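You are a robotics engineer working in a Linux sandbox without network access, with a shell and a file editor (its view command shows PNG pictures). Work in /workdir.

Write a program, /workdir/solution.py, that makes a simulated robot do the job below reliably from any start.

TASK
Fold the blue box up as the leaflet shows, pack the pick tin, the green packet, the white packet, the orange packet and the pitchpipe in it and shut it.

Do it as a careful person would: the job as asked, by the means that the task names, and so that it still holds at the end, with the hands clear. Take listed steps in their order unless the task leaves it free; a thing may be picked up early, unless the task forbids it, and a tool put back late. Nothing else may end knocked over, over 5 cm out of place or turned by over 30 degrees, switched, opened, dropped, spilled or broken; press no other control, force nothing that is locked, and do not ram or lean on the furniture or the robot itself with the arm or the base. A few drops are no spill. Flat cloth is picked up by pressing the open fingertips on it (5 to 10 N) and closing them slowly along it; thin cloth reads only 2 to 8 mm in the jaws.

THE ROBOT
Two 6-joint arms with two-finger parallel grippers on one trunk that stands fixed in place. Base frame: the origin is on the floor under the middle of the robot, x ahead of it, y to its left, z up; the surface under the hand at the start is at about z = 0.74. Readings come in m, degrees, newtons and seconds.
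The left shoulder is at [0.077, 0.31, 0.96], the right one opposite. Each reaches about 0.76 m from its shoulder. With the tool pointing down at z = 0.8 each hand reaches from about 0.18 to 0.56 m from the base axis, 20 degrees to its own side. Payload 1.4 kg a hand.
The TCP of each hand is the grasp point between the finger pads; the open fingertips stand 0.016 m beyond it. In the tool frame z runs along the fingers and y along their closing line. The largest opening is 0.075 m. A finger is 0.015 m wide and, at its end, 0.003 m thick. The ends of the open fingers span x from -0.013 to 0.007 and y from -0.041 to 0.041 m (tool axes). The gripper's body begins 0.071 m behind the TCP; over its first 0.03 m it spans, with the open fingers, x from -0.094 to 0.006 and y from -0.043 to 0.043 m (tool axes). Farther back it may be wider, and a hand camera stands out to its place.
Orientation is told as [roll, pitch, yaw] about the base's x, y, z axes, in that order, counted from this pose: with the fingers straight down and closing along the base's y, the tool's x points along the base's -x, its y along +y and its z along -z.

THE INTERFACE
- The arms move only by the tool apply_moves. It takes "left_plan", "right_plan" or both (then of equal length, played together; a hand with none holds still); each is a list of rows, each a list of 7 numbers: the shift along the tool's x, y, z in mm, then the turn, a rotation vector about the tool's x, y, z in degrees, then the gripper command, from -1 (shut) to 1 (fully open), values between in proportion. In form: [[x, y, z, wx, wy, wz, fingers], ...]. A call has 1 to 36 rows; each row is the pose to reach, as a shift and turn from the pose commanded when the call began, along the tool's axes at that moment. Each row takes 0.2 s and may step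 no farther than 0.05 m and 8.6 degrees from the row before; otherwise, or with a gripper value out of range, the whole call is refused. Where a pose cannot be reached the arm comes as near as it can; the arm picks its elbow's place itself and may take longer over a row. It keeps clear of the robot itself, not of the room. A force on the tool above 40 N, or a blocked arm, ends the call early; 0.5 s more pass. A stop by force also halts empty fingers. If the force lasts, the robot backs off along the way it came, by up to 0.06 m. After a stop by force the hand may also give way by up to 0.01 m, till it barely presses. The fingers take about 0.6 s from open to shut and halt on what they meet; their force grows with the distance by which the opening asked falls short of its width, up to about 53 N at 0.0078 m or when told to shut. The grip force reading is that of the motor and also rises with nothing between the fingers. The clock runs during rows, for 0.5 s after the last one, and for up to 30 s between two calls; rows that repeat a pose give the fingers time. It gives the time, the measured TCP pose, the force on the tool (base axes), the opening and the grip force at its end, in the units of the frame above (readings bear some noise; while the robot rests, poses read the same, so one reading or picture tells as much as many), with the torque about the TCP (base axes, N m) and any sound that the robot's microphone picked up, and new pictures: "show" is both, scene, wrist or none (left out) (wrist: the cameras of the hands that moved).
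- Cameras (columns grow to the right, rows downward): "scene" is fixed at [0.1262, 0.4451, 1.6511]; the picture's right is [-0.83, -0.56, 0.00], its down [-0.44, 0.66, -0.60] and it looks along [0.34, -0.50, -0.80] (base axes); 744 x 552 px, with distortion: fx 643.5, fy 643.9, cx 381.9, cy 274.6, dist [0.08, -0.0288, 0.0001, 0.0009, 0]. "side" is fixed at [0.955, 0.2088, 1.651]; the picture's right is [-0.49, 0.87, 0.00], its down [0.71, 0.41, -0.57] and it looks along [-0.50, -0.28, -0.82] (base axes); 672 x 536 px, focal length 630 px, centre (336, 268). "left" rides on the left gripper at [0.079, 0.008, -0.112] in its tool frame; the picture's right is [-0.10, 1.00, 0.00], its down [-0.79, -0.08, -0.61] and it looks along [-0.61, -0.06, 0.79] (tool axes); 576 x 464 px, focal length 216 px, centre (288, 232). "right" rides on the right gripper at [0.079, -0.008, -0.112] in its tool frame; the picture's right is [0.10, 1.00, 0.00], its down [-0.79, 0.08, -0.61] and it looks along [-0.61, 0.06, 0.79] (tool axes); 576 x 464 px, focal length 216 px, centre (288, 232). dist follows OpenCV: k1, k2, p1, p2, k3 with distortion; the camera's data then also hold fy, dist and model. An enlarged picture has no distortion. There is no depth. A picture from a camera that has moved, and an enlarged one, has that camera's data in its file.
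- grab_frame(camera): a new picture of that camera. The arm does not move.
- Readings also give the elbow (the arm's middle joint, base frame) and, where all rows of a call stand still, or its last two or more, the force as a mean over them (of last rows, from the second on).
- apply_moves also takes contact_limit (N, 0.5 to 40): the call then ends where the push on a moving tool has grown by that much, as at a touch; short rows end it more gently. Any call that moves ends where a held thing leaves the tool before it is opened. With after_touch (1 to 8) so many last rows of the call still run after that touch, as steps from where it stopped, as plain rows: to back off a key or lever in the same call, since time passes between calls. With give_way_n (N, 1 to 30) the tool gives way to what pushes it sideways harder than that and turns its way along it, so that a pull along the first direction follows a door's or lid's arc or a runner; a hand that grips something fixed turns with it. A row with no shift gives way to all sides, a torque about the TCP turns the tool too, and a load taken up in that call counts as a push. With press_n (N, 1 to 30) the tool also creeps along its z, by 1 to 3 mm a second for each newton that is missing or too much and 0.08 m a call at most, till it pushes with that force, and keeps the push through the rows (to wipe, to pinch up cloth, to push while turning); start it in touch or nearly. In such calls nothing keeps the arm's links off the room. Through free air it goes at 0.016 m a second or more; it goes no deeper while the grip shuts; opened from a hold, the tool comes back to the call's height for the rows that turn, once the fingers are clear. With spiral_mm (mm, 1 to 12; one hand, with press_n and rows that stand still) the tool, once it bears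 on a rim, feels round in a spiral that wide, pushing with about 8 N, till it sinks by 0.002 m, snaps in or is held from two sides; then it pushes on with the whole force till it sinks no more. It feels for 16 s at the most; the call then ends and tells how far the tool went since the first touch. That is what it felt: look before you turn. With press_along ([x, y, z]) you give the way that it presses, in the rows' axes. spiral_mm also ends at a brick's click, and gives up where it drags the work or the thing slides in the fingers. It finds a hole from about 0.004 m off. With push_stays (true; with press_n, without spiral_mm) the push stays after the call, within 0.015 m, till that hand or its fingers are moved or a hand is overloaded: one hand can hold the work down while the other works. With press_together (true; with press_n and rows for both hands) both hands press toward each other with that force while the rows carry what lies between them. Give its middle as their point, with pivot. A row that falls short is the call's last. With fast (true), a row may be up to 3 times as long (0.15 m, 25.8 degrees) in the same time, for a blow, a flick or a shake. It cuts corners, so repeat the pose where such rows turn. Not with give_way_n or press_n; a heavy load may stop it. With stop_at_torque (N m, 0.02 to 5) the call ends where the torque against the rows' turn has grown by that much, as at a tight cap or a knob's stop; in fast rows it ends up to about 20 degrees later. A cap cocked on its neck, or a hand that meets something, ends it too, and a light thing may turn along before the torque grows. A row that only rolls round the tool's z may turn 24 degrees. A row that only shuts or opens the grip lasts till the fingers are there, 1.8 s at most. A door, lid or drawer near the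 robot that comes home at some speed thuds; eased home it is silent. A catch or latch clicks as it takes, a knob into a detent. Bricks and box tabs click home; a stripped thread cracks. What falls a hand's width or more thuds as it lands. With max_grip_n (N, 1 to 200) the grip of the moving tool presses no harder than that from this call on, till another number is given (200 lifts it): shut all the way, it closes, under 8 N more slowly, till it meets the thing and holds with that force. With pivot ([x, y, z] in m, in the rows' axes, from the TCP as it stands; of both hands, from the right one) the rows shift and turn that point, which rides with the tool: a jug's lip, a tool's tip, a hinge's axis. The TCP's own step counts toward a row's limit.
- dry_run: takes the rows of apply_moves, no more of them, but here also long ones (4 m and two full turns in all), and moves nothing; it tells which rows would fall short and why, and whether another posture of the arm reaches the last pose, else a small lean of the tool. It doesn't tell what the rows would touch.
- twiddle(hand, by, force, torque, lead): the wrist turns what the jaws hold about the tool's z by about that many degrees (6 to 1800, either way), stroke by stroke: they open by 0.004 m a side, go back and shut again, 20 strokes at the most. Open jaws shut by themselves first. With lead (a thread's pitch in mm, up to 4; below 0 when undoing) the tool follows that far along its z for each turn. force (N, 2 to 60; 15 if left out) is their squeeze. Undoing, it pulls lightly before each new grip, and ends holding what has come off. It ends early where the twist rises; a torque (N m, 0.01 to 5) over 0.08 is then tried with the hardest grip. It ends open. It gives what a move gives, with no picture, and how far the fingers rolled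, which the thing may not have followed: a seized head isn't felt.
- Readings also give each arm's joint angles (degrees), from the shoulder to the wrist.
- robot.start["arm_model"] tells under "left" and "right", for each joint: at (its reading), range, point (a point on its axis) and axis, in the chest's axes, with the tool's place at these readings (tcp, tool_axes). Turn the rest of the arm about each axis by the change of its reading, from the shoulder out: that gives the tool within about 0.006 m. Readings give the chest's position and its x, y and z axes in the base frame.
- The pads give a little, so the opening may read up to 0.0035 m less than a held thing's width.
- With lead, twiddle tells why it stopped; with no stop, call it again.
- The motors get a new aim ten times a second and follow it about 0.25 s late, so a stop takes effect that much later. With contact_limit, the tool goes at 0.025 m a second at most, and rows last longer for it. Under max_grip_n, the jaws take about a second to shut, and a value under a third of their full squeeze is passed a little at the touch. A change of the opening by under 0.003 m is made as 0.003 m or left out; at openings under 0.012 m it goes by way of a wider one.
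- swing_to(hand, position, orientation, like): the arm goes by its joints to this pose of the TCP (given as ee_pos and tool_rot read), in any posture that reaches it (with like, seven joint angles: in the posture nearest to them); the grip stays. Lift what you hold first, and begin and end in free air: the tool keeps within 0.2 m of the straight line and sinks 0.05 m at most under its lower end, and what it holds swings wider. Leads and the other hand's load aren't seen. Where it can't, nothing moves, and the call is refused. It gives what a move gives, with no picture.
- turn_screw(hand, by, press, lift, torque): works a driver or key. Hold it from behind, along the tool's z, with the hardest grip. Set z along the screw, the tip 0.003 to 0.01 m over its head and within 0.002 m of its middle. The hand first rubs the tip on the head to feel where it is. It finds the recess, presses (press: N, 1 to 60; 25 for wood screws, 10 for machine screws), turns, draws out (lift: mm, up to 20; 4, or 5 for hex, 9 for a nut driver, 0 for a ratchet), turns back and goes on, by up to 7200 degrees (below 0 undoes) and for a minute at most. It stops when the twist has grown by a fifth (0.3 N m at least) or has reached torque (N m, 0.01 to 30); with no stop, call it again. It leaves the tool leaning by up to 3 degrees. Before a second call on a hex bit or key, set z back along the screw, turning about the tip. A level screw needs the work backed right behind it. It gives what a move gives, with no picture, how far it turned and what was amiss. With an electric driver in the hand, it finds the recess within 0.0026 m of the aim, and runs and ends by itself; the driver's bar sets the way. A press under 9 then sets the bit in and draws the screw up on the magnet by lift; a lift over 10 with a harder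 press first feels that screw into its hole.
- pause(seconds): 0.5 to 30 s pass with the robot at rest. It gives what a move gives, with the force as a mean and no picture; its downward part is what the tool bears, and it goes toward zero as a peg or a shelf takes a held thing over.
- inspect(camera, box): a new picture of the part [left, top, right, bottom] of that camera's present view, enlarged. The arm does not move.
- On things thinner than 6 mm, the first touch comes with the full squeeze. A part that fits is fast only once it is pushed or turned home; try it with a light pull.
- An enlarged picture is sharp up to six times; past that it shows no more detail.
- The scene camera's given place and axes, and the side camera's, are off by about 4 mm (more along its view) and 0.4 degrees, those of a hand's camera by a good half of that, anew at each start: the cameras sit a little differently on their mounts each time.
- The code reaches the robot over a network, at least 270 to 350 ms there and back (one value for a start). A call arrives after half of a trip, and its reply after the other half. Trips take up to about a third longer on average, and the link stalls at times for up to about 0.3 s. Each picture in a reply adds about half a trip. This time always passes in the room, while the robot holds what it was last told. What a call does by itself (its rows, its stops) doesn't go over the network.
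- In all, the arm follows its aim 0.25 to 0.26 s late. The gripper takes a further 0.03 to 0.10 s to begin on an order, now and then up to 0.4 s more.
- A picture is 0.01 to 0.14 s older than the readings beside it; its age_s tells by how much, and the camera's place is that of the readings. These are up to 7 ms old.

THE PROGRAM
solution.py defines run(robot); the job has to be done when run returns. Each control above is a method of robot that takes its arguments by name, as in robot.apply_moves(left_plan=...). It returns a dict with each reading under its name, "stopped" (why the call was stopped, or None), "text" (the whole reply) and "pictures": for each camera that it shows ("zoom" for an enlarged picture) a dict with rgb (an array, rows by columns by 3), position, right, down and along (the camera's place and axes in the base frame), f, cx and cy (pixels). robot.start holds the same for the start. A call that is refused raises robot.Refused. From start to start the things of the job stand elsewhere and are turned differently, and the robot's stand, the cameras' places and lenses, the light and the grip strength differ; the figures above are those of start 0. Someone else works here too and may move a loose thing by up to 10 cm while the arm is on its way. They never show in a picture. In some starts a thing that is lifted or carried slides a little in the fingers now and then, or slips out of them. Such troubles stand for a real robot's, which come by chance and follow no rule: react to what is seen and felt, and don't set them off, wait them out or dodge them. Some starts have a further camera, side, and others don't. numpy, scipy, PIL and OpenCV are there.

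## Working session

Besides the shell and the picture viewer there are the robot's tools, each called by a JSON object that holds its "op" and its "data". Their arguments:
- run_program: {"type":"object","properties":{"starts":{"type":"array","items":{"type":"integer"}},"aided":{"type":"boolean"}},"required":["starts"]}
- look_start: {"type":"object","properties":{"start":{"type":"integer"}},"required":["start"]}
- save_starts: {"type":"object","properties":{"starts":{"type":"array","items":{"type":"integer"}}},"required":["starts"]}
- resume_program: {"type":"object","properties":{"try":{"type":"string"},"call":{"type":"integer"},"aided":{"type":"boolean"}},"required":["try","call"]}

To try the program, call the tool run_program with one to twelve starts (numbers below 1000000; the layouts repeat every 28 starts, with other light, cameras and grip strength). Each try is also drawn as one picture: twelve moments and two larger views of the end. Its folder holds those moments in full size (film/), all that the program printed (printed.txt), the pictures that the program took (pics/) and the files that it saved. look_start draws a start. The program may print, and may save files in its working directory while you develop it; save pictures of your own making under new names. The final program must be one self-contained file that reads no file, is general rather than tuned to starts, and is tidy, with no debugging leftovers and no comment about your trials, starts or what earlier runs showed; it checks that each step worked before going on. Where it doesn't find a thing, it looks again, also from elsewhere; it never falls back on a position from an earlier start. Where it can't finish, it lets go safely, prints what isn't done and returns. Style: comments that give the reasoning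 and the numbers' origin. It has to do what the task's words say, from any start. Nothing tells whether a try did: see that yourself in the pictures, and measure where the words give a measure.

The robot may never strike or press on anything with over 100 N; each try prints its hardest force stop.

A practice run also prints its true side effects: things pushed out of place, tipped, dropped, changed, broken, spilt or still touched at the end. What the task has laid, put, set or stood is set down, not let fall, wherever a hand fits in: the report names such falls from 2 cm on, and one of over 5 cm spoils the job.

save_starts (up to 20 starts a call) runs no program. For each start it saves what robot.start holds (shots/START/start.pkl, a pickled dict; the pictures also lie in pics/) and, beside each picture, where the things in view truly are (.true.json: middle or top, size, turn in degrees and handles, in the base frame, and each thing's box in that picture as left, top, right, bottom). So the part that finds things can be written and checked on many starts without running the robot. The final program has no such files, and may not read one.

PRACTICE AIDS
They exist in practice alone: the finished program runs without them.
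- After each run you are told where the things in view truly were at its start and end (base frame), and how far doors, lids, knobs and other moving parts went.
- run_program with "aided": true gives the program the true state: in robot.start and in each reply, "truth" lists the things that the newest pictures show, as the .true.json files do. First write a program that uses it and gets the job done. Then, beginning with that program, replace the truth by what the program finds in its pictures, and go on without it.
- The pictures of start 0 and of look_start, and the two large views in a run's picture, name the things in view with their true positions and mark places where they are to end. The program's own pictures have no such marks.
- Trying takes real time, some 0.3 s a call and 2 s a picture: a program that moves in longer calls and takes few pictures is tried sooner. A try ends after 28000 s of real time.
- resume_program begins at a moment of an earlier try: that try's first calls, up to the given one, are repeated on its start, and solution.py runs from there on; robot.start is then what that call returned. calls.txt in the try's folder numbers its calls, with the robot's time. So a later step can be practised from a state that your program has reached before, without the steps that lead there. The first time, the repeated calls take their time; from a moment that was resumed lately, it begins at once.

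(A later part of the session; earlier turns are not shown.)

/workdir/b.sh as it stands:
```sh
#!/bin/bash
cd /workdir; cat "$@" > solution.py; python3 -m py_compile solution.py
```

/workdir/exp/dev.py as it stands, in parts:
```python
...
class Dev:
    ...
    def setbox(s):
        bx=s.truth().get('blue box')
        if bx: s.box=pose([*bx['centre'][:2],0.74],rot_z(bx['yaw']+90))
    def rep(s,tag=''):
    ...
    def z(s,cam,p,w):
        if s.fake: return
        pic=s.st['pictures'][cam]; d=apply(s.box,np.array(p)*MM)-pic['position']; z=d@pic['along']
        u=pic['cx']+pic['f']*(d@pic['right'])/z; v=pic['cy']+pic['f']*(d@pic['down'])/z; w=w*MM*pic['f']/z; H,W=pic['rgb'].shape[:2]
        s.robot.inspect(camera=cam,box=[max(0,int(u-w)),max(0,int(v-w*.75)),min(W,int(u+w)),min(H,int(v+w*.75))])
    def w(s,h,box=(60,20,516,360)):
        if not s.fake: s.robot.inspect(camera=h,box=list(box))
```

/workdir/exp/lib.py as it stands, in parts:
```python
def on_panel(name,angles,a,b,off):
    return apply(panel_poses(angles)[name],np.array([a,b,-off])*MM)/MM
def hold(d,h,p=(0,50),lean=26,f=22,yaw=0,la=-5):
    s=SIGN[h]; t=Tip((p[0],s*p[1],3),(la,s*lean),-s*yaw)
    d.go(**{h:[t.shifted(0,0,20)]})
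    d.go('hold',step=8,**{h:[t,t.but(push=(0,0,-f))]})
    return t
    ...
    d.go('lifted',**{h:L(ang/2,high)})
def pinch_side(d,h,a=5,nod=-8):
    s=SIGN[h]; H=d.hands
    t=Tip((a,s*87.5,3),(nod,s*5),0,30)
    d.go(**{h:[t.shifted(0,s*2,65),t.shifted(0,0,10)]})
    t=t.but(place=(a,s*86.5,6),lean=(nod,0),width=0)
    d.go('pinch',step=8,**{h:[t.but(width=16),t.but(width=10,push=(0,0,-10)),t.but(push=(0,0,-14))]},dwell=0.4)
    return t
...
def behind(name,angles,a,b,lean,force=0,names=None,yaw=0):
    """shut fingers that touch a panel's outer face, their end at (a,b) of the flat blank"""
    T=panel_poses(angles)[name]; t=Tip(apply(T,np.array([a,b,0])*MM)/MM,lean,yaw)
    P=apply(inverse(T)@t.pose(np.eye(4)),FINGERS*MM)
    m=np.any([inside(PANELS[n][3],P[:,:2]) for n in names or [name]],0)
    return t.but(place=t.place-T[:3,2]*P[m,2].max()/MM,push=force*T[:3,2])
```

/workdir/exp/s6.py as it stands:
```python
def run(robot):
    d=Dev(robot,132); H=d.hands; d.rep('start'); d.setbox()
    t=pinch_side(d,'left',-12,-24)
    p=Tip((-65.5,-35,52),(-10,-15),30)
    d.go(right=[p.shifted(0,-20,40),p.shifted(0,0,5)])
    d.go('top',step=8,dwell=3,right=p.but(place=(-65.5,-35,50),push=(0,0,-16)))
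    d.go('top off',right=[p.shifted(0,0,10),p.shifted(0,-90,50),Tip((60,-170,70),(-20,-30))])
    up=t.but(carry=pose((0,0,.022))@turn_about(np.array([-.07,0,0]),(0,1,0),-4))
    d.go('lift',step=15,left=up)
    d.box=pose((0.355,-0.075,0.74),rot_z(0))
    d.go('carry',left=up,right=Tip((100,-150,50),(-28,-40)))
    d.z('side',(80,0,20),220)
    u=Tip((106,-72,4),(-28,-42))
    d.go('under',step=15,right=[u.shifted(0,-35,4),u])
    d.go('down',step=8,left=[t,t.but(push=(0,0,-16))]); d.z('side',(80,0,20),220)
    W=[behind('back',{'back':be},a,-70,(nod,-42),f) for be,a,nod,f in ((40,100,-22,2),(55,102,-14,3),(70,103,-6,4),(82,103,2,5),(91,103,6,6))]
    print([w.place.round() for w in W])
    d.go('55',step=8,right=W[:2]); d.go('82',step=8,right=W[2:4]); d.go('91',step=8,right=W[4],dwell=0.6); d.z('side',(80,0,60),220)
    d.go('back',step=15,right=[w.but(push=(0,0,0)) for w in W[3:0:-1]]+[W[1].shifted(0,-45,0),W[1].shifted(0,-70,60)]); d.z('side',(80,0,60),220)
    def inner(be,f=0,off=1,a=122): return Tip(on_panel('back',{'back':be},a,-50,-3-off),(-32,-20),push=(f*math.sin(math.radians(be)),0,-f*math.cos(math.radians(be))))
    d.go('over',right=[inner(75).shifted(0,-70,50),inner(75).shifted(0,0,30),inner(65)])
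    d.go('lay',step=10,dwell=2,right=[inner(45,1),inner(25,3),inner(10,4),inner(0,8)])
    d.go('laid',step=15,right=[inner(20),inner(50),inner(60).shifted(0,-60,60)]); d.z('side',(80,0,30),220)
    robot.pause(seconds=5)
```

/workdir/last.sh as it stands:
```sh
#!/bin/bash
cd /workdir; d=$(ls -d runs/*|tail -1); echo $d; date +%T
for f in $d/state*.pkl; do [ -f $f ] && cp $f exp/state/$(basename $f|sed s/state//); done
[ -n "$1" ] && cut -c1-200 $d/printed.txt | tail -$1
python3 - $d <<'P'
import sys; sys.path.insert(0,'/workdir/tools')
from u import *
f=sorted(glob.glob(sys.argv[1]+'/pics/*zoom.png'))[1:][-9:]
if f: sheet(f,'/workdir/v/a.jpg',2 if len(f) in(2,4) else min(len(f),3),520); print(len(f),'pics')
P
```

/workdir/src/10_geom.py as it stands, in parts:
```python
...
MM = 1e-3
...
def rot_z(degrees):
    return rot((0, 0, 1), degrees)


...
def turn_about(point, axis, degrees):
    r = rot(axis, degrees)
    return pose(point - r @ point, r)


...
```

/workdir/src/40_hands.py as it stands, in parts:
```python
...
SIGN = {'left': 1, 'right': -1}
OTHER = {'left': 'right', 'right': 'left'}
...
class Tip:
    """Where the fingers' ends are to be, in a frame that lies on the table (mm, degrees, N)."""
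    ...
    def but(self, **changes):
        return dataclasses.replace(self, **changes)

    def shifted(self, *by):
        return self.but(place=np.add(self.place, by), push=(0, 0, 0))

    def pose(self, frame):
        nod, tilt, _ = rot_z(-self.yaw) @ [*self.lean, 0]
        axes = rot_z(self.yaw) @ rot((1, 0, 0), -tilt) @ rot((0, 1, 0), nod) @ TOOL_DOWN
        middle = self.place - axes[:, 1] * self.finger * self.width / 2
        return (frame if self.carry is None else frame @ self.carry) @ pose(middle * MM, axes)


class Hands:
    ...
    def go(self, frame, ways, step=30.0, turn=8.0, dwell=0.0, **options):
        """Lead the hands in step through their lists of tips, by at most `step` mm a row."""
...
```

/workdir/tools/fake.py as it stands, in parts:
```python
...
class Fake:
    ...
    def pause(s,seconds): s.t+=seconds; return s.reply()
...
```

```bash
cd /workdir && sed -i 's/p=Tip((-65.5,-35,52),(-10,-15),30)/p=Tip((-65.5,-45,52),(-5,-22),30)/; s/place=(-65.5,-35,50)/place=(-65.5,-45,50)/; s/u=Tip((106,-72,4)/u=Tip((110,-76,4)/; s/W=\[behind(.back.,{.back.:be},a,-70,(nod,-42),f) for be,a,nod,f in .*/W=[behind("back",{"back":be},a,b,(nod,-42),f) for be,a,b,nod,f in ((48,101,-76,-22,2),(60,101,-75,-14,3),(72,102,-73,-6,4),(82,103,-72,2,5),(91,103,-72,6,6))]/' exp/s6.py && ./b.sh src/10_geom.py src/20_box.py src/40_hands.py exp/dev.py exp/lib.py exp/s6.py; python3 tools/fake.py "[((.433,-.092,8),(0,0))]"
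```

```text
(0.433, -0.092, 8) (0, 0)
  11s top hands:33 [l J5 r body at [-12   1 172]]
  14s top off hands:31 [l J5 r body at [-12   1 177]]
[array([111., -76.,   6.]), array([106., -75.,  16.]), array([ 96., -73.,  26.]), array([ 85., -72.,  31.]), array([ 78., -72.,  33.])]
  time 45
```

{"op": "resume_program", "data": {"try": "runs/041_start0", "call": 132, "aided": true}}

```text
start 0: the program ran to its end; ended at 323 s after 22 calls; force stops 0; side effects: spares box is still touched; spares box left side is still touched; picture: runs/042_start0/film.png
truly, at the start (base frame, m): blue box middle [0.43, -0.06, 0.741], turned -85.0 degrees; pick tin middle [0.619, 0.153, 0.748], turned -83.0 degrees; blue box inside top [0.432, -0.06, 0.743], turned -85.0 degrees; green packet middle [0.54, 0.152, 0.749], turned 97.0 degrees; white packet middle [0.37, 0.199, 0.748], turned 78.0 degrees; orange packet middle [0.446, -0.323, 0.75], turned 163.0 degrees; pitchpipe middle [0.589, -0.294, 0.748], turned -115.0 degrees; hand brush middle [0.405, 0.385, 0.889], turned -88.0 degrees; blue box right front ear middle [0.344, -0.178, 0.741], turned to -0.0 degrees (shut 90.0, open 0.0); blue box wall top middle [0.309, -0.071, 0.741], turned to -0.0 degrees (shut 90.0, open 0.0); blue box inner wall middle [0.282, -0.074, 0.741], turned to 0.0 degrees (shut 90.0, open 0.0); blue box front wall middle [0.336, -0.069, 0.741], turned to -0.0 degrees (shut 90.0, open 0.0); blue box right side middle [0.441, -0.169, 0.741], turned to 0.0 degrees (shut 90.0, open 0.0); sponge middle [0.402, 0.675, 0.866]; blue box left front ear middle [0.323, 0.041, 0.741], turned to -0.0 degrees (shut 90.0, open 0.0); blue box left side middle [0.42, 0.05, 0.741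], turned to 0.0 degrees (shut 90.0, open 0.0)
truly, at the end (base frame, m): blue box middle [0.355, -0.076, 0.742], turned -90.0 degrees; pick tin middle [0.619, 0.153, 0.748], turned -83.0 degrees; blue box inside top [0.357, -0.076, 0.743], turned -90.0 degrees; green packet middle [0.54, 0.152, 0.749], turned 97.0 degrees; white packet middle [0.37, 0.199, 0.748], turned 78.0 degrees; orange packet middle [0.446, -0.323, 0.75], turned 163.0 degrees; pitchpipe middle [0.589, -0.294, 0.748], turned -115.0 degrees; blue box left side middle [0.355, 0.011, 0.765], turned to 89.1 degrees (shut 90.0, open 0.0); blue box left front ear middle [0.287, -0.019, 0.765], turned to 89.6 degrees (shut 90.0, open 0.0); blue box left back ear middle [0.428, -0.015, 0.765], turned to 80.2 degrees (shut 90.0, open 0.0); blue box inner wall middle [0.291, -0.076, 0.767], turned to 98.5 degrees (shut 90.0, open 0.0); blue box front wall middle [0.284, -0.076, 0.765], turned to 89.5 degrees (shut 90.0, open 0.0); blue box wall top middle [0.287, -0.076, 0.789], turned to 80.5 degrees (shut 90.0, open 0.0); blue box right back ear middle [0.423, -0.136, 0.766], turned to 90.8 degrees (shut 90.0, open 0.0); blue box right side middle [0.356, -0.163, 0.765], turned to 88.7 degrees (shut 90.0, open 0.0); blue box back wall middle [0.451, -0.076, 0.742], turned to 0.1 degrees (shut 90.0, open 0.0)
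truly, parts that move: blue box right front ear turns from 90 (shut) to 0 (open) degrees: -0 at the start, -0 to 89.6 on the way, 89.6 at the end; blue box wall top turns from 90 (shut) to 0 (open) degrees: -0 at the start, -0 to 80.5 on the way, 80.5 at the end; blue box inner wall turns from 90 (shut) to 0 (open) degrees: 0 at the start, 0 to 108.8 on the way, 98.5 at the end; blue box front wall turns from 90 (shut) to 0 (open) degrees: -0 at the start, -0 to 89.9 on the way, 89.5 at the end; blue box right side turns from 90 (shut) to 0 (open) degrees: 0 at the start, 0 to 88.7 on the way, 88.7 at the end; blue box left front ear turns from 90 (shut) to 0 (open) degrees: -0 at the start, -0 to 89.6 on the way, 89.6 at the end; blue box left side turns from 90 (shut) to 0 (open) degrees: 0 at the start, 0 to 91.6 on the way, 89.1 at the end; blue box left back ear turns from 90 (shut) to 0 (open) degrees: 80.2 at the start, 80.2 to 80.2 on the way, 80.2 at the end
132 start  l(6,153,107)w30F(3,-2,0) box(1,-7,1)2/0 
134 pinch  l(-13,88,3)w2F(0,1,18)  
   ! heard: click, click
136 top  l(-13,87,3)w2F(0,1,17) r(-70,-52,48)w0F(1,-3,18)   top:80 inner:98
137 top off  l(-13,88,3)w2F(-1,1,16) r(59,-170,71)w0F(-6,1,1)  
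138 lift  l(-14,88,28)w2F(2,-2,-3) r(59,-170,72)w0F(-3,1,1) box(-1,3,23)0/3 
139 carry  l(-15,91,28)w2F(3,-4,-2) r(101,-152,50)w0F(1,0,-1) box(-1,4,23)1/3 
141 under  l(-15,91,28)w2F(1,-2,-1) r(109,-75,5)w0F(1,-1,1) box(-1,4,23)1/3 
142 down  l(-15,87,3)w3F(0,4,22) r(111,-78,3)w0F(-3,-2,2) box(0,0,9)0/5  ls:92 back:4
[array([111., -76.,   6.]), array([106., -75.,  16.]), array([ 96., -73.,  26.]), array([ 85., -72.,  31.]), array([ 78., -72.,  33.])]
144 55  l(-15,87,3)w2F(-1,3,21) r(108,-82,9)w0F(-3,-1,-3) box(1,0,8)0/4 
145 82  l(-15,87,3)w2F(-1,2,21) r(78,-73,31)w0F(-3,0,1) box(0,-1,6)0/3  back:1
146 91  l(-15,87,3)w2F(-1,2,20) r(76,-73,31)w0F(-3,1,1) box(0,-1,5)0/3  rbe:97
148 back  l(-15,87,3)w2F(0,1,21) r(107,-145,74)w0F(4,0,-2) box(0,-1,5)0/2  rbe:91
150 over  l(-15,87,3)w2F(-1,1,20) r(90,-51,49)w0F(0,1,1) box(0,-1,5)0/2 
151 lay  l(-14,87,3)w2F(0,1,20) r(115,-52,3)w0F(-9,-6,21)   ls:89
152 laid  l(-14,87,3)w2F(0,1,20) r(94,-111,104)w0F(4,1,-1)
```

```bash
cd /workdir && ./last.sh
```

```text
runs/042_start0
14:24:02
5 pics
```

View /workdir/v/a.jpg

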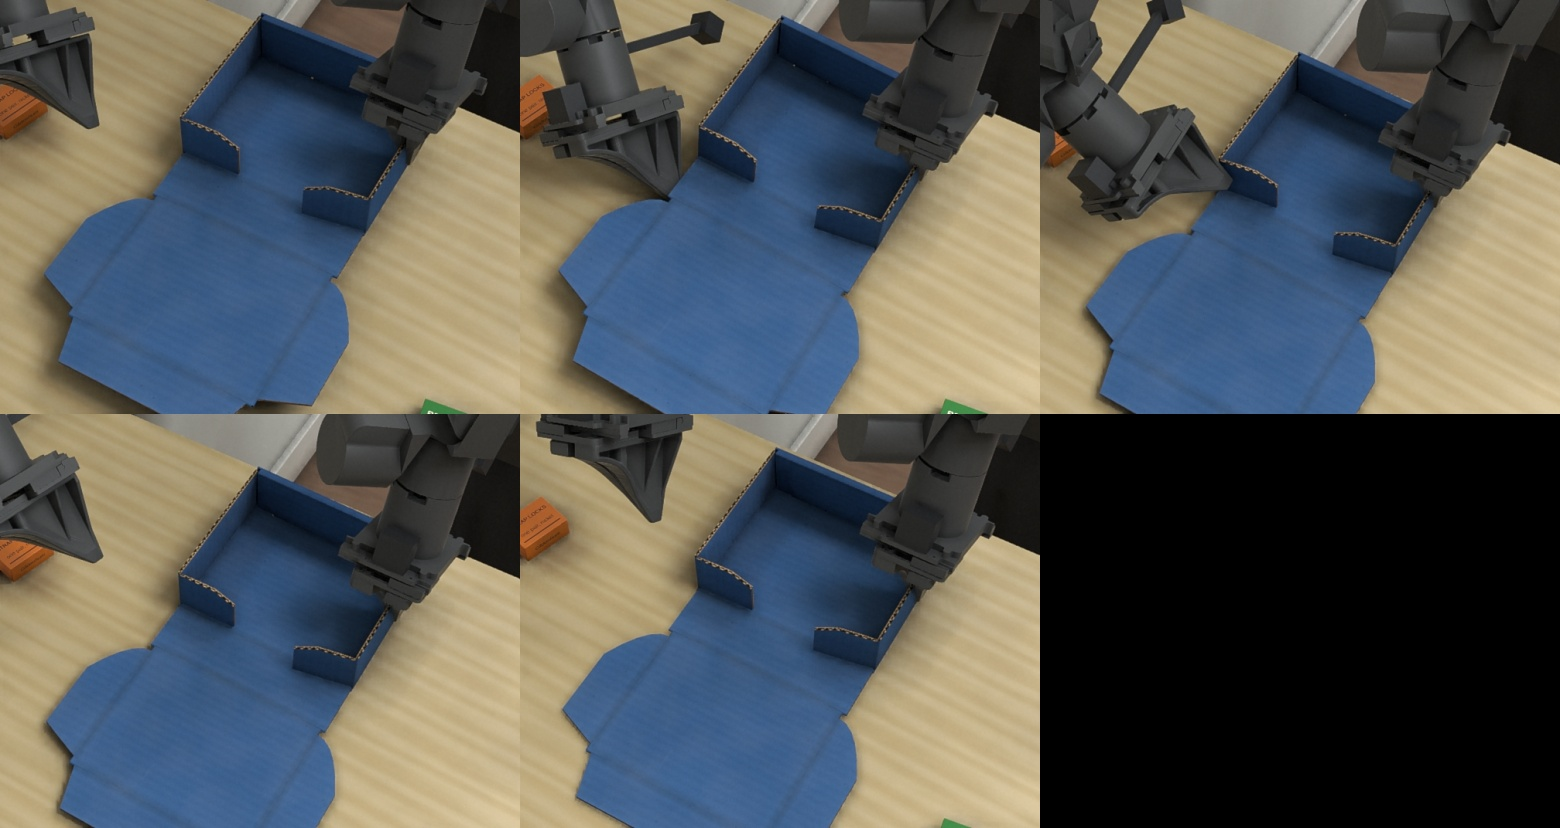

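```bash
cd /workdir
python3 - <<'E'
s=open('exp/lib.py').read()
s=s.replace("def pinch_side(d,h,a=5,nod=-8):\n    s=SIGN[h]; H=d.hands\n    t=Tip((a,s*87.5,3),(nod,s*5),0,30)","def pinch_side(d,h,a=5,nod=-8,s=None):\n    s=s or SIGN[h]; H=d.hands\n    t=Tip((a,s*86.5,3),(nod,0),0,30)")
open('exp/lib.py','w').write(s)
E
cat > exp/s6.py <<'E'
def run(robot):
    d=Dev(robot,137); H=d.hands; d.rep('start'); d.setbox()
    t=Tip((-12,86.5,6),(-24,0),0,30)
    d.go(left=[t,t.shifted(0,0,70)],right=Tip((110,-215,80),(-20,-35)))
    t=pinch_side(d,'left',-15,-28,-1)
    up=t.but(carry=pose((0,0,.016))@turn_about(np.array([-.07,0,0]),(0,1,0),-6))
    d.go('lift',step=15,left=up)
    d.box=pose((0.355,-0.075,0.74),rot_z(0))
    d.go('carry',left=up,right=Tip((115,-150,50),(-20,-45)))
    u=Tip((110,-73,4),(-22,-46))
    d.go('under',step=15,right=[u.shifted(0,-35,4),u]); d.z('side',(80,0,20),220)
    d.go('down',step=8,left=[t,t.but(push=(0,0,-18))]); d.z('side',(80,0,20),220)
    W=[behind("back",{"back":be},a,b,(nod,-46),f) for be,a,b,nod,f in ((52,101,-73,-16,2),(62,101,-72,-10,3),(72,102,-70,-4,4),(82,103,-70,2,5),(91,103,-70,6,6))]
    print([w.place.round() for w in W])
    d.go('55',step=8,right=W[:2]); d.go('82',step=8,right=W[2:4]); d.go('91',step=8,right=W[4],dwell=0.6); d.z('side',(80,0,60),220)
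    d.go('back',step=15,right=[w.but(push=(0,0,0)) for w in W[3:0:-1]]+[W[1].shifted(0,-45,0),W[1].shifted(0,-70,60)]); d.z('side',(80,0,60),220)
    d.go(left=[t.but(width=30),t.but(width=30).shifted(0,0,65),Tip((0,30,70),(-20,20))])
    t=hold(d,'left',(-10,40),la=-20)
    def inner(be,f=0,off=1,a=122): return Tip(on_panel('back',{'back':be},a,-50,-3-off),(-32,-20),push=(f*math.sin(math.radians(be)),0,-f*math.cos(math.radians(be))))
    d.go('over',right=[inner(75).shifted(0,-70,50),inner(75).shifted(0,0,30),inner(65)])
    d.go('lay',step=10,dwell=2,right=[inner(45,1),inner(25,3),inner(10,4),inner(0,6)])
    d.go('laid',step=15,right=[inner(20),inner(50),inner(60).shifted(0,-60,60)]); d.z('side',(80,0,30),220)
    robot.pause(seconds=5)
E
./b.sh src/10_geom.py src/20_box.py src/40_hands.py exp/dev.py exp/lib.py exp/s6.py; python3 tools/fake.py "[((.433,-.092,8),(0,0))]"
```

```text
(0.433, -0.092, 8) (0, 0)
TROUBLE None the left hand does not reach [ 0.43  -0.182  0.808]
TROUBLE pinch the left hand does not reach [ 0.43  -0.18   0.746]
  3s pinch wall:9 
TROUBLE lift the left hand does not reach [ 0.429 -0.18   0.768]
  5s carry wall:16 
  7s under hands:9 [l finger r cam at [-118  -75   71]]
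  10s down hands:2 [l body r cam at [-111  -96   90]]
[array([110., -73.,   9.]), array([105., -72.,  17.]), array([ 95., -70.,  26.]), array([ 85., -70.,  31.]), array([ 78., -70.,  33.])]
  11s 55 hands:4 [l body r cam at [-116  -80   79]]
  13s 82 hands:6 [l body r cam at [-112  -97  115]]
  15s 91 hands:17 [l J5 r cam at [-111 -114  142]]
  18s back hands:5 [l body r cam at [-109  -95  103]]
  time 40
```

```bash
cd /workdir && cat > exp/s6.py <<'E'
def run(robot):
    d=Dev(robot,137); H=d.hands; d.rep('start'); d.setbox()
    t=Tip((-12,86.5,6),(-24,0),0,30)
    d.go(left=[t,t.shifted(0,0,70),Tip((20,110,100),(-15,15))])
    t=Tip((22,-86.5,10),(-47,0),0,30)
    d.go(right=[t.shifted(0,0,65),t.shifted(0,0,4)])
    t=t.but(width=0)
    d.go('pinch',step=8,dwell=.4,right=[t.but(width=16),t.but(width=8),t])
    def R(tau,dx=0,h=1): return t.but(carry=pose((dx*MM,0,h*MM))@turn_about(np.array([.0715,0,.0015]),(0,1,0),tau))
    d.box=pose((0.345,-0.10,0.74),rot_z(-3))
    d.go('carry',step=20,right=R(8,0,3))
    d.go('30',step=15,turn=6,right=[R(20,-20),R(30,-35)])
    d.go('60',step=15,turn=6,right=[R(45,-55),R(60,-75)]); d.z('side',(60,0,40),220)
    d.go('90',step=15,turn=6,dwell=1,right=[R(75,-92),R(90,-108)]); d.z('side',(0,0,40),220)
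    d.go('50',step=15,turn=6,right=[R(75,-92),R(60,-60),R(48,-20,0)]); d.z('side',(60,0,40),220)
    h=Tip((135,45,3),(-12,28),-25)
    d.go(left=[h.shifted(0,40,130),h.shifted(0,0,20)])
    d.go('hold',step=8,left=[h,h.but(push=(0,0,-12))]); d.z('side',(60,0,40),220)
    d.go('flat',step=15,turn=6,dwell=1,right=[R(30,-20,0),R(15,-20,0),R(0,-20,-1)])
    d.go('off',step=15,left=[h.shifted(0,0,40),h.shifted(0,70,110)]); d.z('side',(60,0,40),220)
    r=R(0,-20,0).but(width=30)
    d.go('free',right=[r,r.shifted(0,0,80)]); robot.pause(seconds=5); d.z('side',(60,0,40),220)
E
./b.sh src/10_geom.py src/20_box.py src/40_hands.py exp/dev.py exp/lib.py exp/s6.py; python3 tools/fake.py "[((.433,-.092,8),(0,0))]"
```

```text
(0.433, -0.092, 8) (0, 0)
TROUBLE 90 the right hand does not reach [ 0.313 -0.185  0.792]
  time 35
```

```bash
cd /workdir && sed -i 's/(-47,0),0,30/(-50,0),0,30/; s/(22,-86.5,10)/(22,-86.5,13)/; s/rot_z(-3)/rot_z(-8)/' exp/s6.py && ./b.sh src/10_geom.py src/20_box.py src/40_hands.py exp/dev.py exp/lib.py exp/s6.py; python3 tools/fake.py "[((.433,-.092,8),(0,0))]"
```

```text
(0.433, -0.092, 8) (0, 0)
  8s pinch low:11 
  28s flat beam:3 low:10 
  32s off beam:3 low:10 
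  34s free beam:3 low:10 
  time 38
```

{"op": "resume_program", "data": {"try": "runs/042_start0", "call": 137, "aided": true}}

```text
start 0: the program crashed; ended at 325 s after 18 calls; force stops 0; side effects: none; picture: runs/043_start0/film.png
truly, at the start (base frame, m): blue box middle [0.43, -0.06, 0.741], turned -85.0 degrees; pick tin middle [0.619, 0.153, 0.748], turned -83.0 degrees; blue box inside top [0.432, -0.06, 0.743], turned -85.0 degrees; green packet middle [0.54, 0.152, 0.749], turned 97.0 degrees; white packet middle [0.37, 0.199, 0.748], turned 78.0 degrees; orange packet middle [0.446, -0.323, 0.75], turned 163.0 degrees; pitchpipe middle [0.589, -0.294, 0.748], turned -115.0 degrees; hand brush middle [0.405, 0.385, 0.889], turned -88.0 degrees; blue box right front ear middle [0.344, -0.178, 0.741], turned to -0.0 degrees (shut 90.0, open 0.0); blue box wall top middle [0.309, -0.071, 0.741], turned to -0.0 degrees (shut 90.0, open 0.0); blue box inner wall middle [0.282, -0.074, 0.741], turned to 0.0 degrees (shut 90.0, open 0.0); blue box front wall middle [0.336, -0.069, 0.741], turned to -0.0 degrees (shut 90.0, open 0.0); blue box right side middle [0.441, -0.169, 0.741], turned to 0.0 degrees (shut 90.0, open 0.0); sponge middle [0.402, 0.675, 0.866]; blue box left front ear middle [0.323, 0.041, 0.741], turned to -0.0 degrees (shut 90.0, open 0.0); blue box left side middle [0.42, 0.05, 0.741], turned to 0.0 degrees (shut 90.0, open 0.0)
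truly, at the end (base frame, m): blue box middle [0.323, -0.1, 0.741], turned -97.0 degrees; pick tin middle [0.619, 0.153, 0.748], turned -83.0 degrees; blue box inside top [0.325, -0.1, 0.743], turned -97.0 degrees; green packet middle [0.54, 0.152, 0.749], turned 97.0 degrees; white packet middle [0.37, 0.199, 0.748], turned 78.0 degrees; orange packet middle [0.446, -0.323, 0.75], turned 163.0 degrees; pitchpipe middle [0.589, -0.294, 0.748], turned -115.0 degrees; blue box right side middle [0.313, -0.185, 0.765], turned to 91.6 degrees (shut 90.0, open 0.0); blue box right back ear middle [0.384, -0.167, 0.764], turned to 89.7 degrees (shut 90.0, open 0.0); blue box inner wall middle [0.259, -0.092, 0.766], turned to 98.5 degrees (shut 90.0, open 0.0); blue box wall top middle [0.255, -0.092, 0.789], turned to 80.5 degrees (shut 90.0, open 0.0); blue box front wall middle [0.252, -0.092, 0.765], turned to 89.5 degrees (shut 90.0, open 0.0); blue box left lid wing middle [0.522, -0.024, 0.753], turned to 0.2 degrees (shut 90.0, open 0.0); blue box back wall middle [0.418, -0.112, 0.744], turned to 5.9 degrees (shut 90.0, open 0.0); blue box left back ear middle [0.399, -0.048, 0.766], turned to 89.5 degrees (shut 90.0, open 0.0); blue box left front ear middle [0.263, -0.035, 0.766], turned to 89.9 degrees (shut 90.0, open 0.0)
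truly, parts that move: blue box right front ear turns from 90 (shut) to 0 (open) degrees: -0 at the start, -0 to -0 on the way, -0 at the end; blue box wall top turns from 90 (shut) to 0 (open) degrees: -0 at the start, -0 to 80.5 on the way, 80.5 at the end; blue box inner wall turns from 90 (shut) to 0 (open) degrees: 0 at the start, 0 to 104 on the way, 98.5 at the end; blue box front wall turns from 90 (shut) to 0 (open) degrees: -0 at the start, -0 to 89.6 on the way, 89.5 at the end; blue box right side turns from 90 (shut) to 0 (open) degrees: 0 at the start, 0 to 91.6 on the way, 91.6 at the end; blue box left front ear turns from 90 (shut) to 0 (open) degrees: -0 at the start, -0 to 89.9 on the way, 89.9 at the end; blue box left side turns from 90 (shut) to 0 (open) degrees: 0 at the start, 0 to 89.5 on the way, 88.6 at the end; blue box left back ear turns from 90 (shut) to 0 (open) degrees: 80.2 at the start, 80.2 to 89.6 on the way, 89.5 at the end
137 start  l(-13,88,3)w2F(-1,1,17) r(59,-170,71)w0F(-7,2,0)  
140 pinch  l(19,112,97)w0F(0,0,-1) r(21,-87,12)w2F(-1,0,1)  
141 carry  l(73,134,97)w0F(1,0,-1) r(27,-85,24)w2F(2,1,-2) box(5,2,16)0/8  back:4
142 30  l(73,134,97)w0F(1,0,-1) r(8,-84,41)w2F(-2,0,2) box(-15,4,42)0/27  back:18
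143 60  l(73,134,97)w0F(0,-1,-1) r(-8,-85,51)w2F(-1,-2,5) box(-28,3,61)0/56  back:56 lbe:86
145 90  l(74,134,97)w0F(1,-1,0) r(-27,-86,56)w2F(-4,0,3) box(-40,2,73)0/90  back:90
147 50  l(74,134,98)w0F(0,0,-2) r(22,-88,48)w2F(1,1,2) box(-2,-1,56)0/49  back:49 lbe:90
150 hold  l(132,46,2)w0F(1,1,17) r(23,-88,48)w2F(-1,0,0) box(-1,-1,56)0/49 
152 flat  l(135,46,2)w0F(-4,3,16) r(0,-91,12)w2F(-6,-3,12) box(-22,-4,1)1/0  rs:92 back:-0
153 off  l(135,116,109)w0F(3,0,-1) r(1,-91,12)w2F(-3,-3,10) box(-22,-3,1)1/0  back:6
   ! right hand out of reach, approached as far as the arm can: row 3 (row 3: the arm would meet the robot's body; short by 0.004 m and 0.0 degrees)
TROUBLE free an arm fell short
155 free  l(135,115,109)w0F(3,0,-1) r(2,-88,37)w30F(1,1,-3) box(-22,-3,1)1/0 
Traceback (most recent call last):
  File "solution.py", line 458, in run
    d.go('free',right=[r,r.shifted(0,0,80)]); robot.pause(seconds=5); d.z('side',(60,0,40),220)
    ~~~~^^^^^^^^^^^^^^^^^^^^^^^^^^^^^^^^^^^^
  File "solution.py", line 385, in go
    try: s.hands.go(s.box,ways,step,turn,dwell)
         ~~~~~~~~~~^^^^^^^^^^^^^^^^^^^^^^^^^^^^
  File "solution.py", line 309, in go
    self.play({h: r + [r[-1]] * round(dwell / 0.2) for h, r in rows.items()}, **options)
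    ~~~~~~~~~^^^^^^^^^^^^^^^^^^^^^^^^^^^^^^^^^^^^^^^^^^^^^^^^^^^^^^^^^^^^^^^^^^^^^^^^^^^
  File "solution.py", line 326, in play
    raise Trouble(self.reply['stopped'] or 'an arm fell short')
<run_path>.Trouble: an arm fell short
```

```bash
cd /workdir && ./last.sh
```

```text
runs/043_start0
14:29:01
4 pics
```

View /workdir/v/a.jpg

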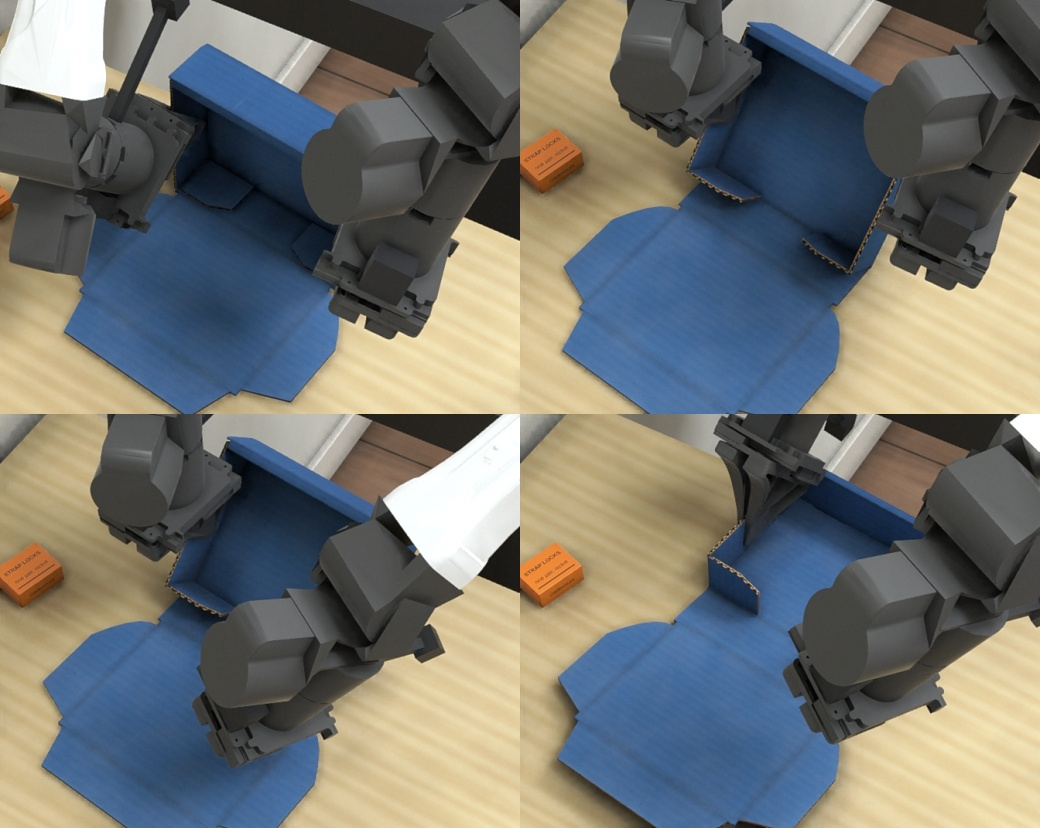

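```bash
cd /workdir
cat > exp/s7.py <<'E'
def flap_way():
    return [behind('flap',{'flap':th},251.5+r,b,(nod,-L),f) for th,r,b,nod,L,f in ((45,22,-58,-20,45,2),(60,24,-55,-18,45,3),(80,26,-52,-15,42,5),(100,28,-50,-15,35,7),(114,28,-48,-15,30,8))]
def wing_way(h):
    s=SIGN[h]; n=h+' wing'
    return [behind(n,{n:th},192,s*(81.8+r),(-18,s*L),f) for th,r,L,f in ((40,25,35,2),(60,27,30,3),(85,28,24,5),(110,29,18,6),(135,30,12,8),(150,30,10,9),(160,30,10,10))]
def press_lid(d,h,p):
    s=SIGN[h]; t=Tip((p[0],s*p[1],3),(-20,s*27))
    return [t.shifted(0,0,65)],[t.shifted(0,0,10),t,t.but(push=(0,0,-22))]
def run(robot):
    d=Dev(robot,150); H=d.hands; d.box=pose((0.345,-0.10,0.74),rot_z(-8)); d.rep('start')
    t=Tip((22,-86.5,13),(-50,0),0,0); h=Tip((135,45,3),(-12,28),-25)
    def R(tau,dx=0,h=1): return t.but(carry=pose((dx*MM,0,h*MM))@turn_about(np.array([.0715,0,.0015]),(0,1,0),tau))
    d.go('flat',step=15,turn=6,dwell=1,right=[R(30,-20,0),R(15,-20,0),R(9,-20,0)])
    d.go('off',step=15,left=[h.shifted(0,0,30),h.shifted(0,40,90)],right=[R(9,-10,1),R(0,0,0)])
    r=R(0,0,0).but(width=24)
    d.go('free',right=[r,r.but(lean=(-35,0)).shifted(0,0,20),r.but(lean=(-20,0)).shifted(0,0,70),Tip((120,-130,100),(-20,-30))]); d.setbox(); d.z('side',(100,0,40),220)
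    # flap
    W=flap_way(); print([w.place.round() for w in W]); over,down=press_lid(d,'left',(215,15))
    u=Tip((275,-58,4),(-20,-45))
    d.go(left=over,right=[u.shifted(0,-50,70)])
    d.go('under',step=20,right=[u.shifted(0,-40,3),u])
    d.go('held',step=10,left=down); d.z('side',(220,0,20),150)
    d.go('80',step=8,right=W[:3]); d.go('114',step=8,dwell=2,right=W[3:]); d.z('side',(220,0,20),150)
    d.go('off',step=15,right=[W[2].shifted(0,0,0),W[1].shifted(8,0,3),W[1].shifted(8,-50,50)])
    for w in ('right','left'):
        s=SIGN[w]; W=wing_way(w); print([k.place.round() for k in W]); over,down=press_lid(d,OTHER[w],(192,25))
        u=Tip((192,s*109,4),(-18,s*40))
        d.go('up',**{OTHER[w]:over,w:[u.shifted(0,s*20,85)]}); d.setbox()
        d.go('under',step=20,**{w:[u.shifted(0,s*35,25),u.shifted(0,s*25,2),u]})
        d.go('held',step=10,**{OTHER[w]:down})
        d.go('85',step=8,**{w:W[:3]}); d.go('135',step=8,**{w:W[3:5]}); d.go('160',step=8,dwell=3,**{w:W[5:]}); d.z('side',(190,0,20),150)
        d.go('off',step=15,**{w:[W[4].shifted(0,0,3),W[3].shifted(0,0,8),W[2].shifted(0,s*8,20),W[2].shifted(0,s*8,50)]})
    d.go('end',right=[over[0],Tip((100,-180,130),(-15,-15))],left=Tip((100,150,150),(-15,10))); d.z('side',(100,0,20),220)
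E
./b.sh src/10_geom.py src/20_box.py src/40_hands.py exp/dev.py exp/lib.py exp/s7.py; python3 tools/fake.py "[((.345,-.10,-8),(0,0))]"
```

```text
(0.345, -0.1, -8) (0, 0)
  8s off low:11 
[array([284., -58.,  -0.]), array([283., -55.,  11.]), array([269., -52.,  25.]), array([256., -50.,  31.]), array([247., -48.,  30.])]
TROUBLE None the left hand does not reach [ 0.56  -0.115  0.808]
TROUBLE held the left hand does not reach [ 0.56  -0.115  0.753]
[array([ 192., -108.,    9.]), array([ 192., -101.,   22.]), array([192., -89.,  29.]), array([192., -76.,  30.]), array([192., -64.,  26.]), array([192., -58.,  20.]), array([192., -55.,  15.])]
  28s under wall:21 
[array([192., 108.,   9.]), array([192., 101.,  22.]), array([192.,  89.,  29.]), array([192.,  76.,  30.]), array([192.,  64.,  26.]), array([192.,  58.,  20.]), array([192.,  55.,  15.])]
TROUBLE 135 the left hand does not reach [ 0.544 -0.064  0.766]
TROUBLE 160 the left hand does not reach [ 0.543 -0.069  0.76 ]
TROUBLE off the left hand does not reach [ 0.544 -0.064  0.769]
  time 57
```

```bash
cd /workdir && python3 - <<'E'
s=open('exp/s7.py').read()
s=s.replace("right=[R(9,-10,1),R(0,0,0)])","right=[R(9,-10,2)]); d.box=pose((0.35,-0.06,0.74),rot_z(0)); d.go(right=[R(3,0,2),R(0,0,0)])")
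s=s.replace("(-20,s*27))","(-25,s*27))").replace("(215,15)","(205,15)").replace("(-18,s*L)","(-24,s*L)").replace("(-18,s*40)","(-24,s*40)")
open('exp/s7.py','w').write(s)
E
./b.sh src/10_geom.py src/20_box.py src/40_hands.py exp/dev.py exp/lib.py exp/s7.py; python3 tools/fake.py "[((.35,-.06,0),(0,0))]"
```

```text
(0.35, -0.06, 0) (0, 0)
  13s free low:11 
[array([284., -58.,  -0.]), array([283., -55.,  11.]), array([269., -52.,  25.]), array([256., -50.,  31.]), array([247., -48.,  30.])]
TROUBLE off the right hand does not reach [ 0.641 -0.165  0.801]
[array([ 192., -108.,   10.]), array([ 192., -101.,   22.]), array([192., -89.,  29.]), array([192., -77.,  30.]), array([192., -64.,  26.]), array([192., -58.,  21.]), array([192., -55.,  16.])]
[array([192., 108.,  10.]), array([192., 101.,  22.]), array([192.,  89.,  29.]), array([192.,  77.,  30.]), array([192.,  64.,  26.]), array([192.,  58.,  21.]), array([192.,  55.,  16.])]
  time 69
```

```bash
cd /workdir && sed -i 's/W\[1\].shifted(8,0,3),W\[1\].shifted(8,-50,50)/W[1].shifted(0,0,6),W[1].shifted(-5,-50,50)/' exp/s7.py && ./b.sh src/10_geom.py src/20_box.py src/40_hands.py exp/dev.py exp/lib.py exp/s7.py
```

```text
(no output)
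```

{"op": "resume_program", "data": {"try": "runs/043_start0", "call": 150, "aided": true}}

```text
start 0: the program ran to its end; ended at 389 s after 31 calls; force stops 0; side effects: hand brush tipped; hand brush was pushed out of place; picture: runs/044_start0/film.png
truly, at the start (base frame, m): blue box middle [0.43, -0.06, 0.741], turned -85.0 degrees; pick tin middle [0.619, 0.153, 0.748], turned -83.0 degrees; blue box inside top [0.432, -0.06, 0.743], turned -85.0 degrees; green packet middle [0.54, 0.152, 0.749], turned 97.0 degrees; white packet middle [0.37, 0.199, 0.748], turned 78.0 degrees; orange packet middle [0.446, -0.323, 0.75], turned 163.0 degrees; pitchpipe middle [0.589, -0.294, 0.748], turned -115.0 degrees; hand brush middle [0.405, 0.385, 0.889], turned -88.0 degrees; blue box right front ear middle [0.344, -0.178, 0.741], turned to -0.0 degrees (shut 90.0, open 0.0); blue box wall top middle [0.309, -0.071, 0.741], turned to -0.0 degrees (shut 90.0, open 0.0); blue box inner wall middle [0.282, -0.074, 0.741], turned to 0.0 degrees (shut 90.0, open 0.0); blue box front wall middle [0.336, -0.069, 0.741], turned to -0.0 degrees (shut 90.0, open 0.0); blue box right side middle [0.441, -0.169, 0.741], turned to 0.0 degrees (shut 90.0, open 0.0); sponge middle [0.402, 0.675, 0.866]; blue box left front ear middle [0.323, 0.041, 0.741], turned to -0.0 degrees (shut 90.0, open 0.0); blue box left side middle [0.42, 0.05, 0.741], turned to 0.0 degrees (shut 90.0, open 0.0)
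truly, at the end (base frame, m): blue box middle [0.344, -0.049, 0.742], turned -84.0 degrees; pick tin middle [0.619, 0.153, 0.748], turned -83.0 degrees; blue box inside top [0.346, -0.049, 0.744], turned -84.0 degrees; green packet middle [0.54, 0.151, 0.749], turned 97.0 degrees; white packet middle [0.37, 0.199, 0.748], turned 78.0 degrees; orange packet middle [0.446, -0.323, 0.75], turned 163.0 degrees; pitchpipe middle [0.589, -0.294, 0.748], turned -115.0 degrees; blue box left back ear middle [0.407, 0.018, 0.767], turned to 87.1 degrees (shut 90.0, open 0.0); blue box right back ear middle [0.418, -0.102, 0.766], turned to 89.8 degrees (shut 90.0, open 0.0); blue box left side middle [0.336, 0.037, 0.766], turned to 88.7 degrees (shut 90.0, open 0.0); blue box right side middle [0.352, -0.135, 0.766], turned to 91.0 degrees (shut 90.0, open 0.0); blue box right lid wing middle [0.541, -0.13, 0.742], turned to 0.3 degrees (shut 90.0, open 0.0); blue box left lid wing middle [0.522, 0.068, 0.742], turned to 0.1 degrees (shut 90.0, open 0.0); blue box back wall middle [0.439, -0.04, 0.742], turned to -2.6 degrees (shut 90.0, open 0.0); blue box left front ear middle [0.27, 0.002, 0.766], turned to 89.9 degrees (shut 90.0, open 0.0); hand brush middle [0.45, 0.387, 0.868], turned -102.0 degrees
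truly, parts that move: blue box right front ear turns from 90 (shut) to 0 (open) degrees: -0 at the start, -0 to -0 on the way, -0 at the end; blue box wall top turns from 90 (shut) to 0 (open) degrees: -0 at the start, -0 to 80.5 on the way, 80.5 at the end; blue box inner wall turns from 90 (shut) to 0 (open) degrees: 0 at the start, 0 to 98.5 on the way, 98.5 at the end; blue box front wall turns from 90 (shut) to 0 (open) degrees: -0 at the start, -0 to 89.5 on the way, 89.5 at the end; blue box right side turns from 90 (shut) to 0 (open) degrees: 0 at the start, 0 to 91.1 on the way, 91 at the end; blue box left front ear turns from 90 (shut) to 0 (open) degrees: -0 at the start, -0 to 89.9 on the way, 89.9 at the end; blue box left side turns from 90 (shut) to 0 (open) degrees: 0 at the start, 0 to 89.3 on the way, 88.7 at the end; blue box left back ear turns from 90 (shut) to 0 (open) degrees: 80.2 at the start, 80.2 to 87.2 on the way, 87.1 at the end
150 start  l(133,45,3)w0F(-2,2,17) r(27,-88,46)w2F(1,-1,-3) box(5,-2,32)0/20  lbe:87 back:15 lw:2 lid:5
151 flat  l(131,44,2)w0F(-6,4,16) r(11,-86,25)w2F(4,-1,6) box(-2,2,6)-2/4  back:-16 lid:12
152 off  l(135,85,88)w0F(0,0,-2) r(15,-85,23)w2F(-3,-1,1) box(-4,4,5)0/2  back:-7 lid:4
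154 free  l(140,26,89)w0F(0,-1,-1) r(120,-131,99)w0F(-5,0,0) box(7,-3,1)0/0  back:-0 rs:91
[array([284., -58.,  -0.]), array([283., -55.,  11.]), array([269., -52.,  25.]), array([256., -50.,  31.]), array([247., -48.,  30.])]
157 under  l(203,15,66)w0F(-4,2,1) r(274,-59,5)w0F(-6,0,1) box(-3,2,2)2/0 
158 held  l(199,15,-3)w0F(-8,6,28) r(275,-60,3)w0F(0,0,1) box(-2,2,4)2/1  lid:2 lid flap:12 back:-2
160 80  l(200,15,-3)w0F(-8,7,28) r(261,-47,26)w0F(-3,0,0) box(-2,1,2)2/1  lid flap:2
161 114  l(200,15,-3)w0F(-6,7,26) r(230,-47,19)w0F(0,1,-2) box(-2,1,2)2/1 
163 off  l(201,15,-3)w0F(-7,7,28) r(278,-105,58)w0F(7,-1,-2) box(-2,1,2)2/1 
[array([ 192., -108.,   10.]), array([ 192., -101.,   22.]), array([192., -89.,  29.]), array([192., -77.,  30.]), array([192., -64.,  26.]), array([192., -58.,  21.]), array([192., -55.,  16.])]
164 up  l(192,26,65)w0F(-4,2,-1) r(187,-128,85)w0F(-1,1,-2) box(-6,3,2)3/1 
165 under  l(199,13,66)w0F(0,0,-1) r(192,-109,6)w0F(3,-1,2)  
166 held  l(186,26,-3)w0F(-7,6,28) r(192,-109,6)w0F(1,0,0)  
167 85  l(186,25,-2)w0F(-6,6,27) r(189,-74,32)w0F(-3,-1,-1)  
168 135  l(186,25,-2)w0F(-6,6,28) r(184,-50,24)w0F(-5,-2,1)  
169 160  l(187,25,-2)w0F(-6,6,27) r(180,-50,7)w0F(-3,-1,1)  
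171 off  l(187,25,-2)w0F(-6,6,28) r(192,-99,78)w0F(-4,1,0)  
[array([192., 108.,  10.]), array([192., 101.,  22.]), array([192.,  89.,  29.]), array([192.,  77.,  30.]), array([192.,  64.,  26.]), array([192.,  58.,  21.]), array([192.,  55.,  16.])]
172 up  l(191,130,83)w0F(5,-2,-3) r(190,-26,69)w0F(-6,-1,1) box(-2,13,2)4/1 
173 under  l(191,110,4)w0F(-3,2,2) r(189,-53,69)w0F(-3,-1,0) box(-2,-2,2)-1/1  lw:-0
174 held  l(191,109,4)w0F(-2,2,1) r(189,-29,-2)w0F(-6,-6,28) box(-2,-2,2)-1/1 
175 85  l(188,77,33)w0F(-4,2,0) r(189,-29,-2)w0F(-6,-5,29) box(-1,-2,2)-1/1 
176 135  l(182,51,23)w0F(-5,3,1) r(189,-29,-2)w0F(-5,-6,28) box(-1,-2,2)-1/1 
177 160  l(180,52,6)w0F(-1,1,1) r(189,-29,-2)w0F(-7,-5,28) box(-1,-2,2)-1/1 
179 off  l(192,99,76)w0F(5,-3,-2) r(189,-29,-2)w0F(-6,-6,29) box(-1,-2,2)-1/1 
180 end  box(-4,-1,2)-1/1
```

```bash
cd /workdir && ./last.sh
```

```text
runs/044_start0
14:33:00
5 pics
```

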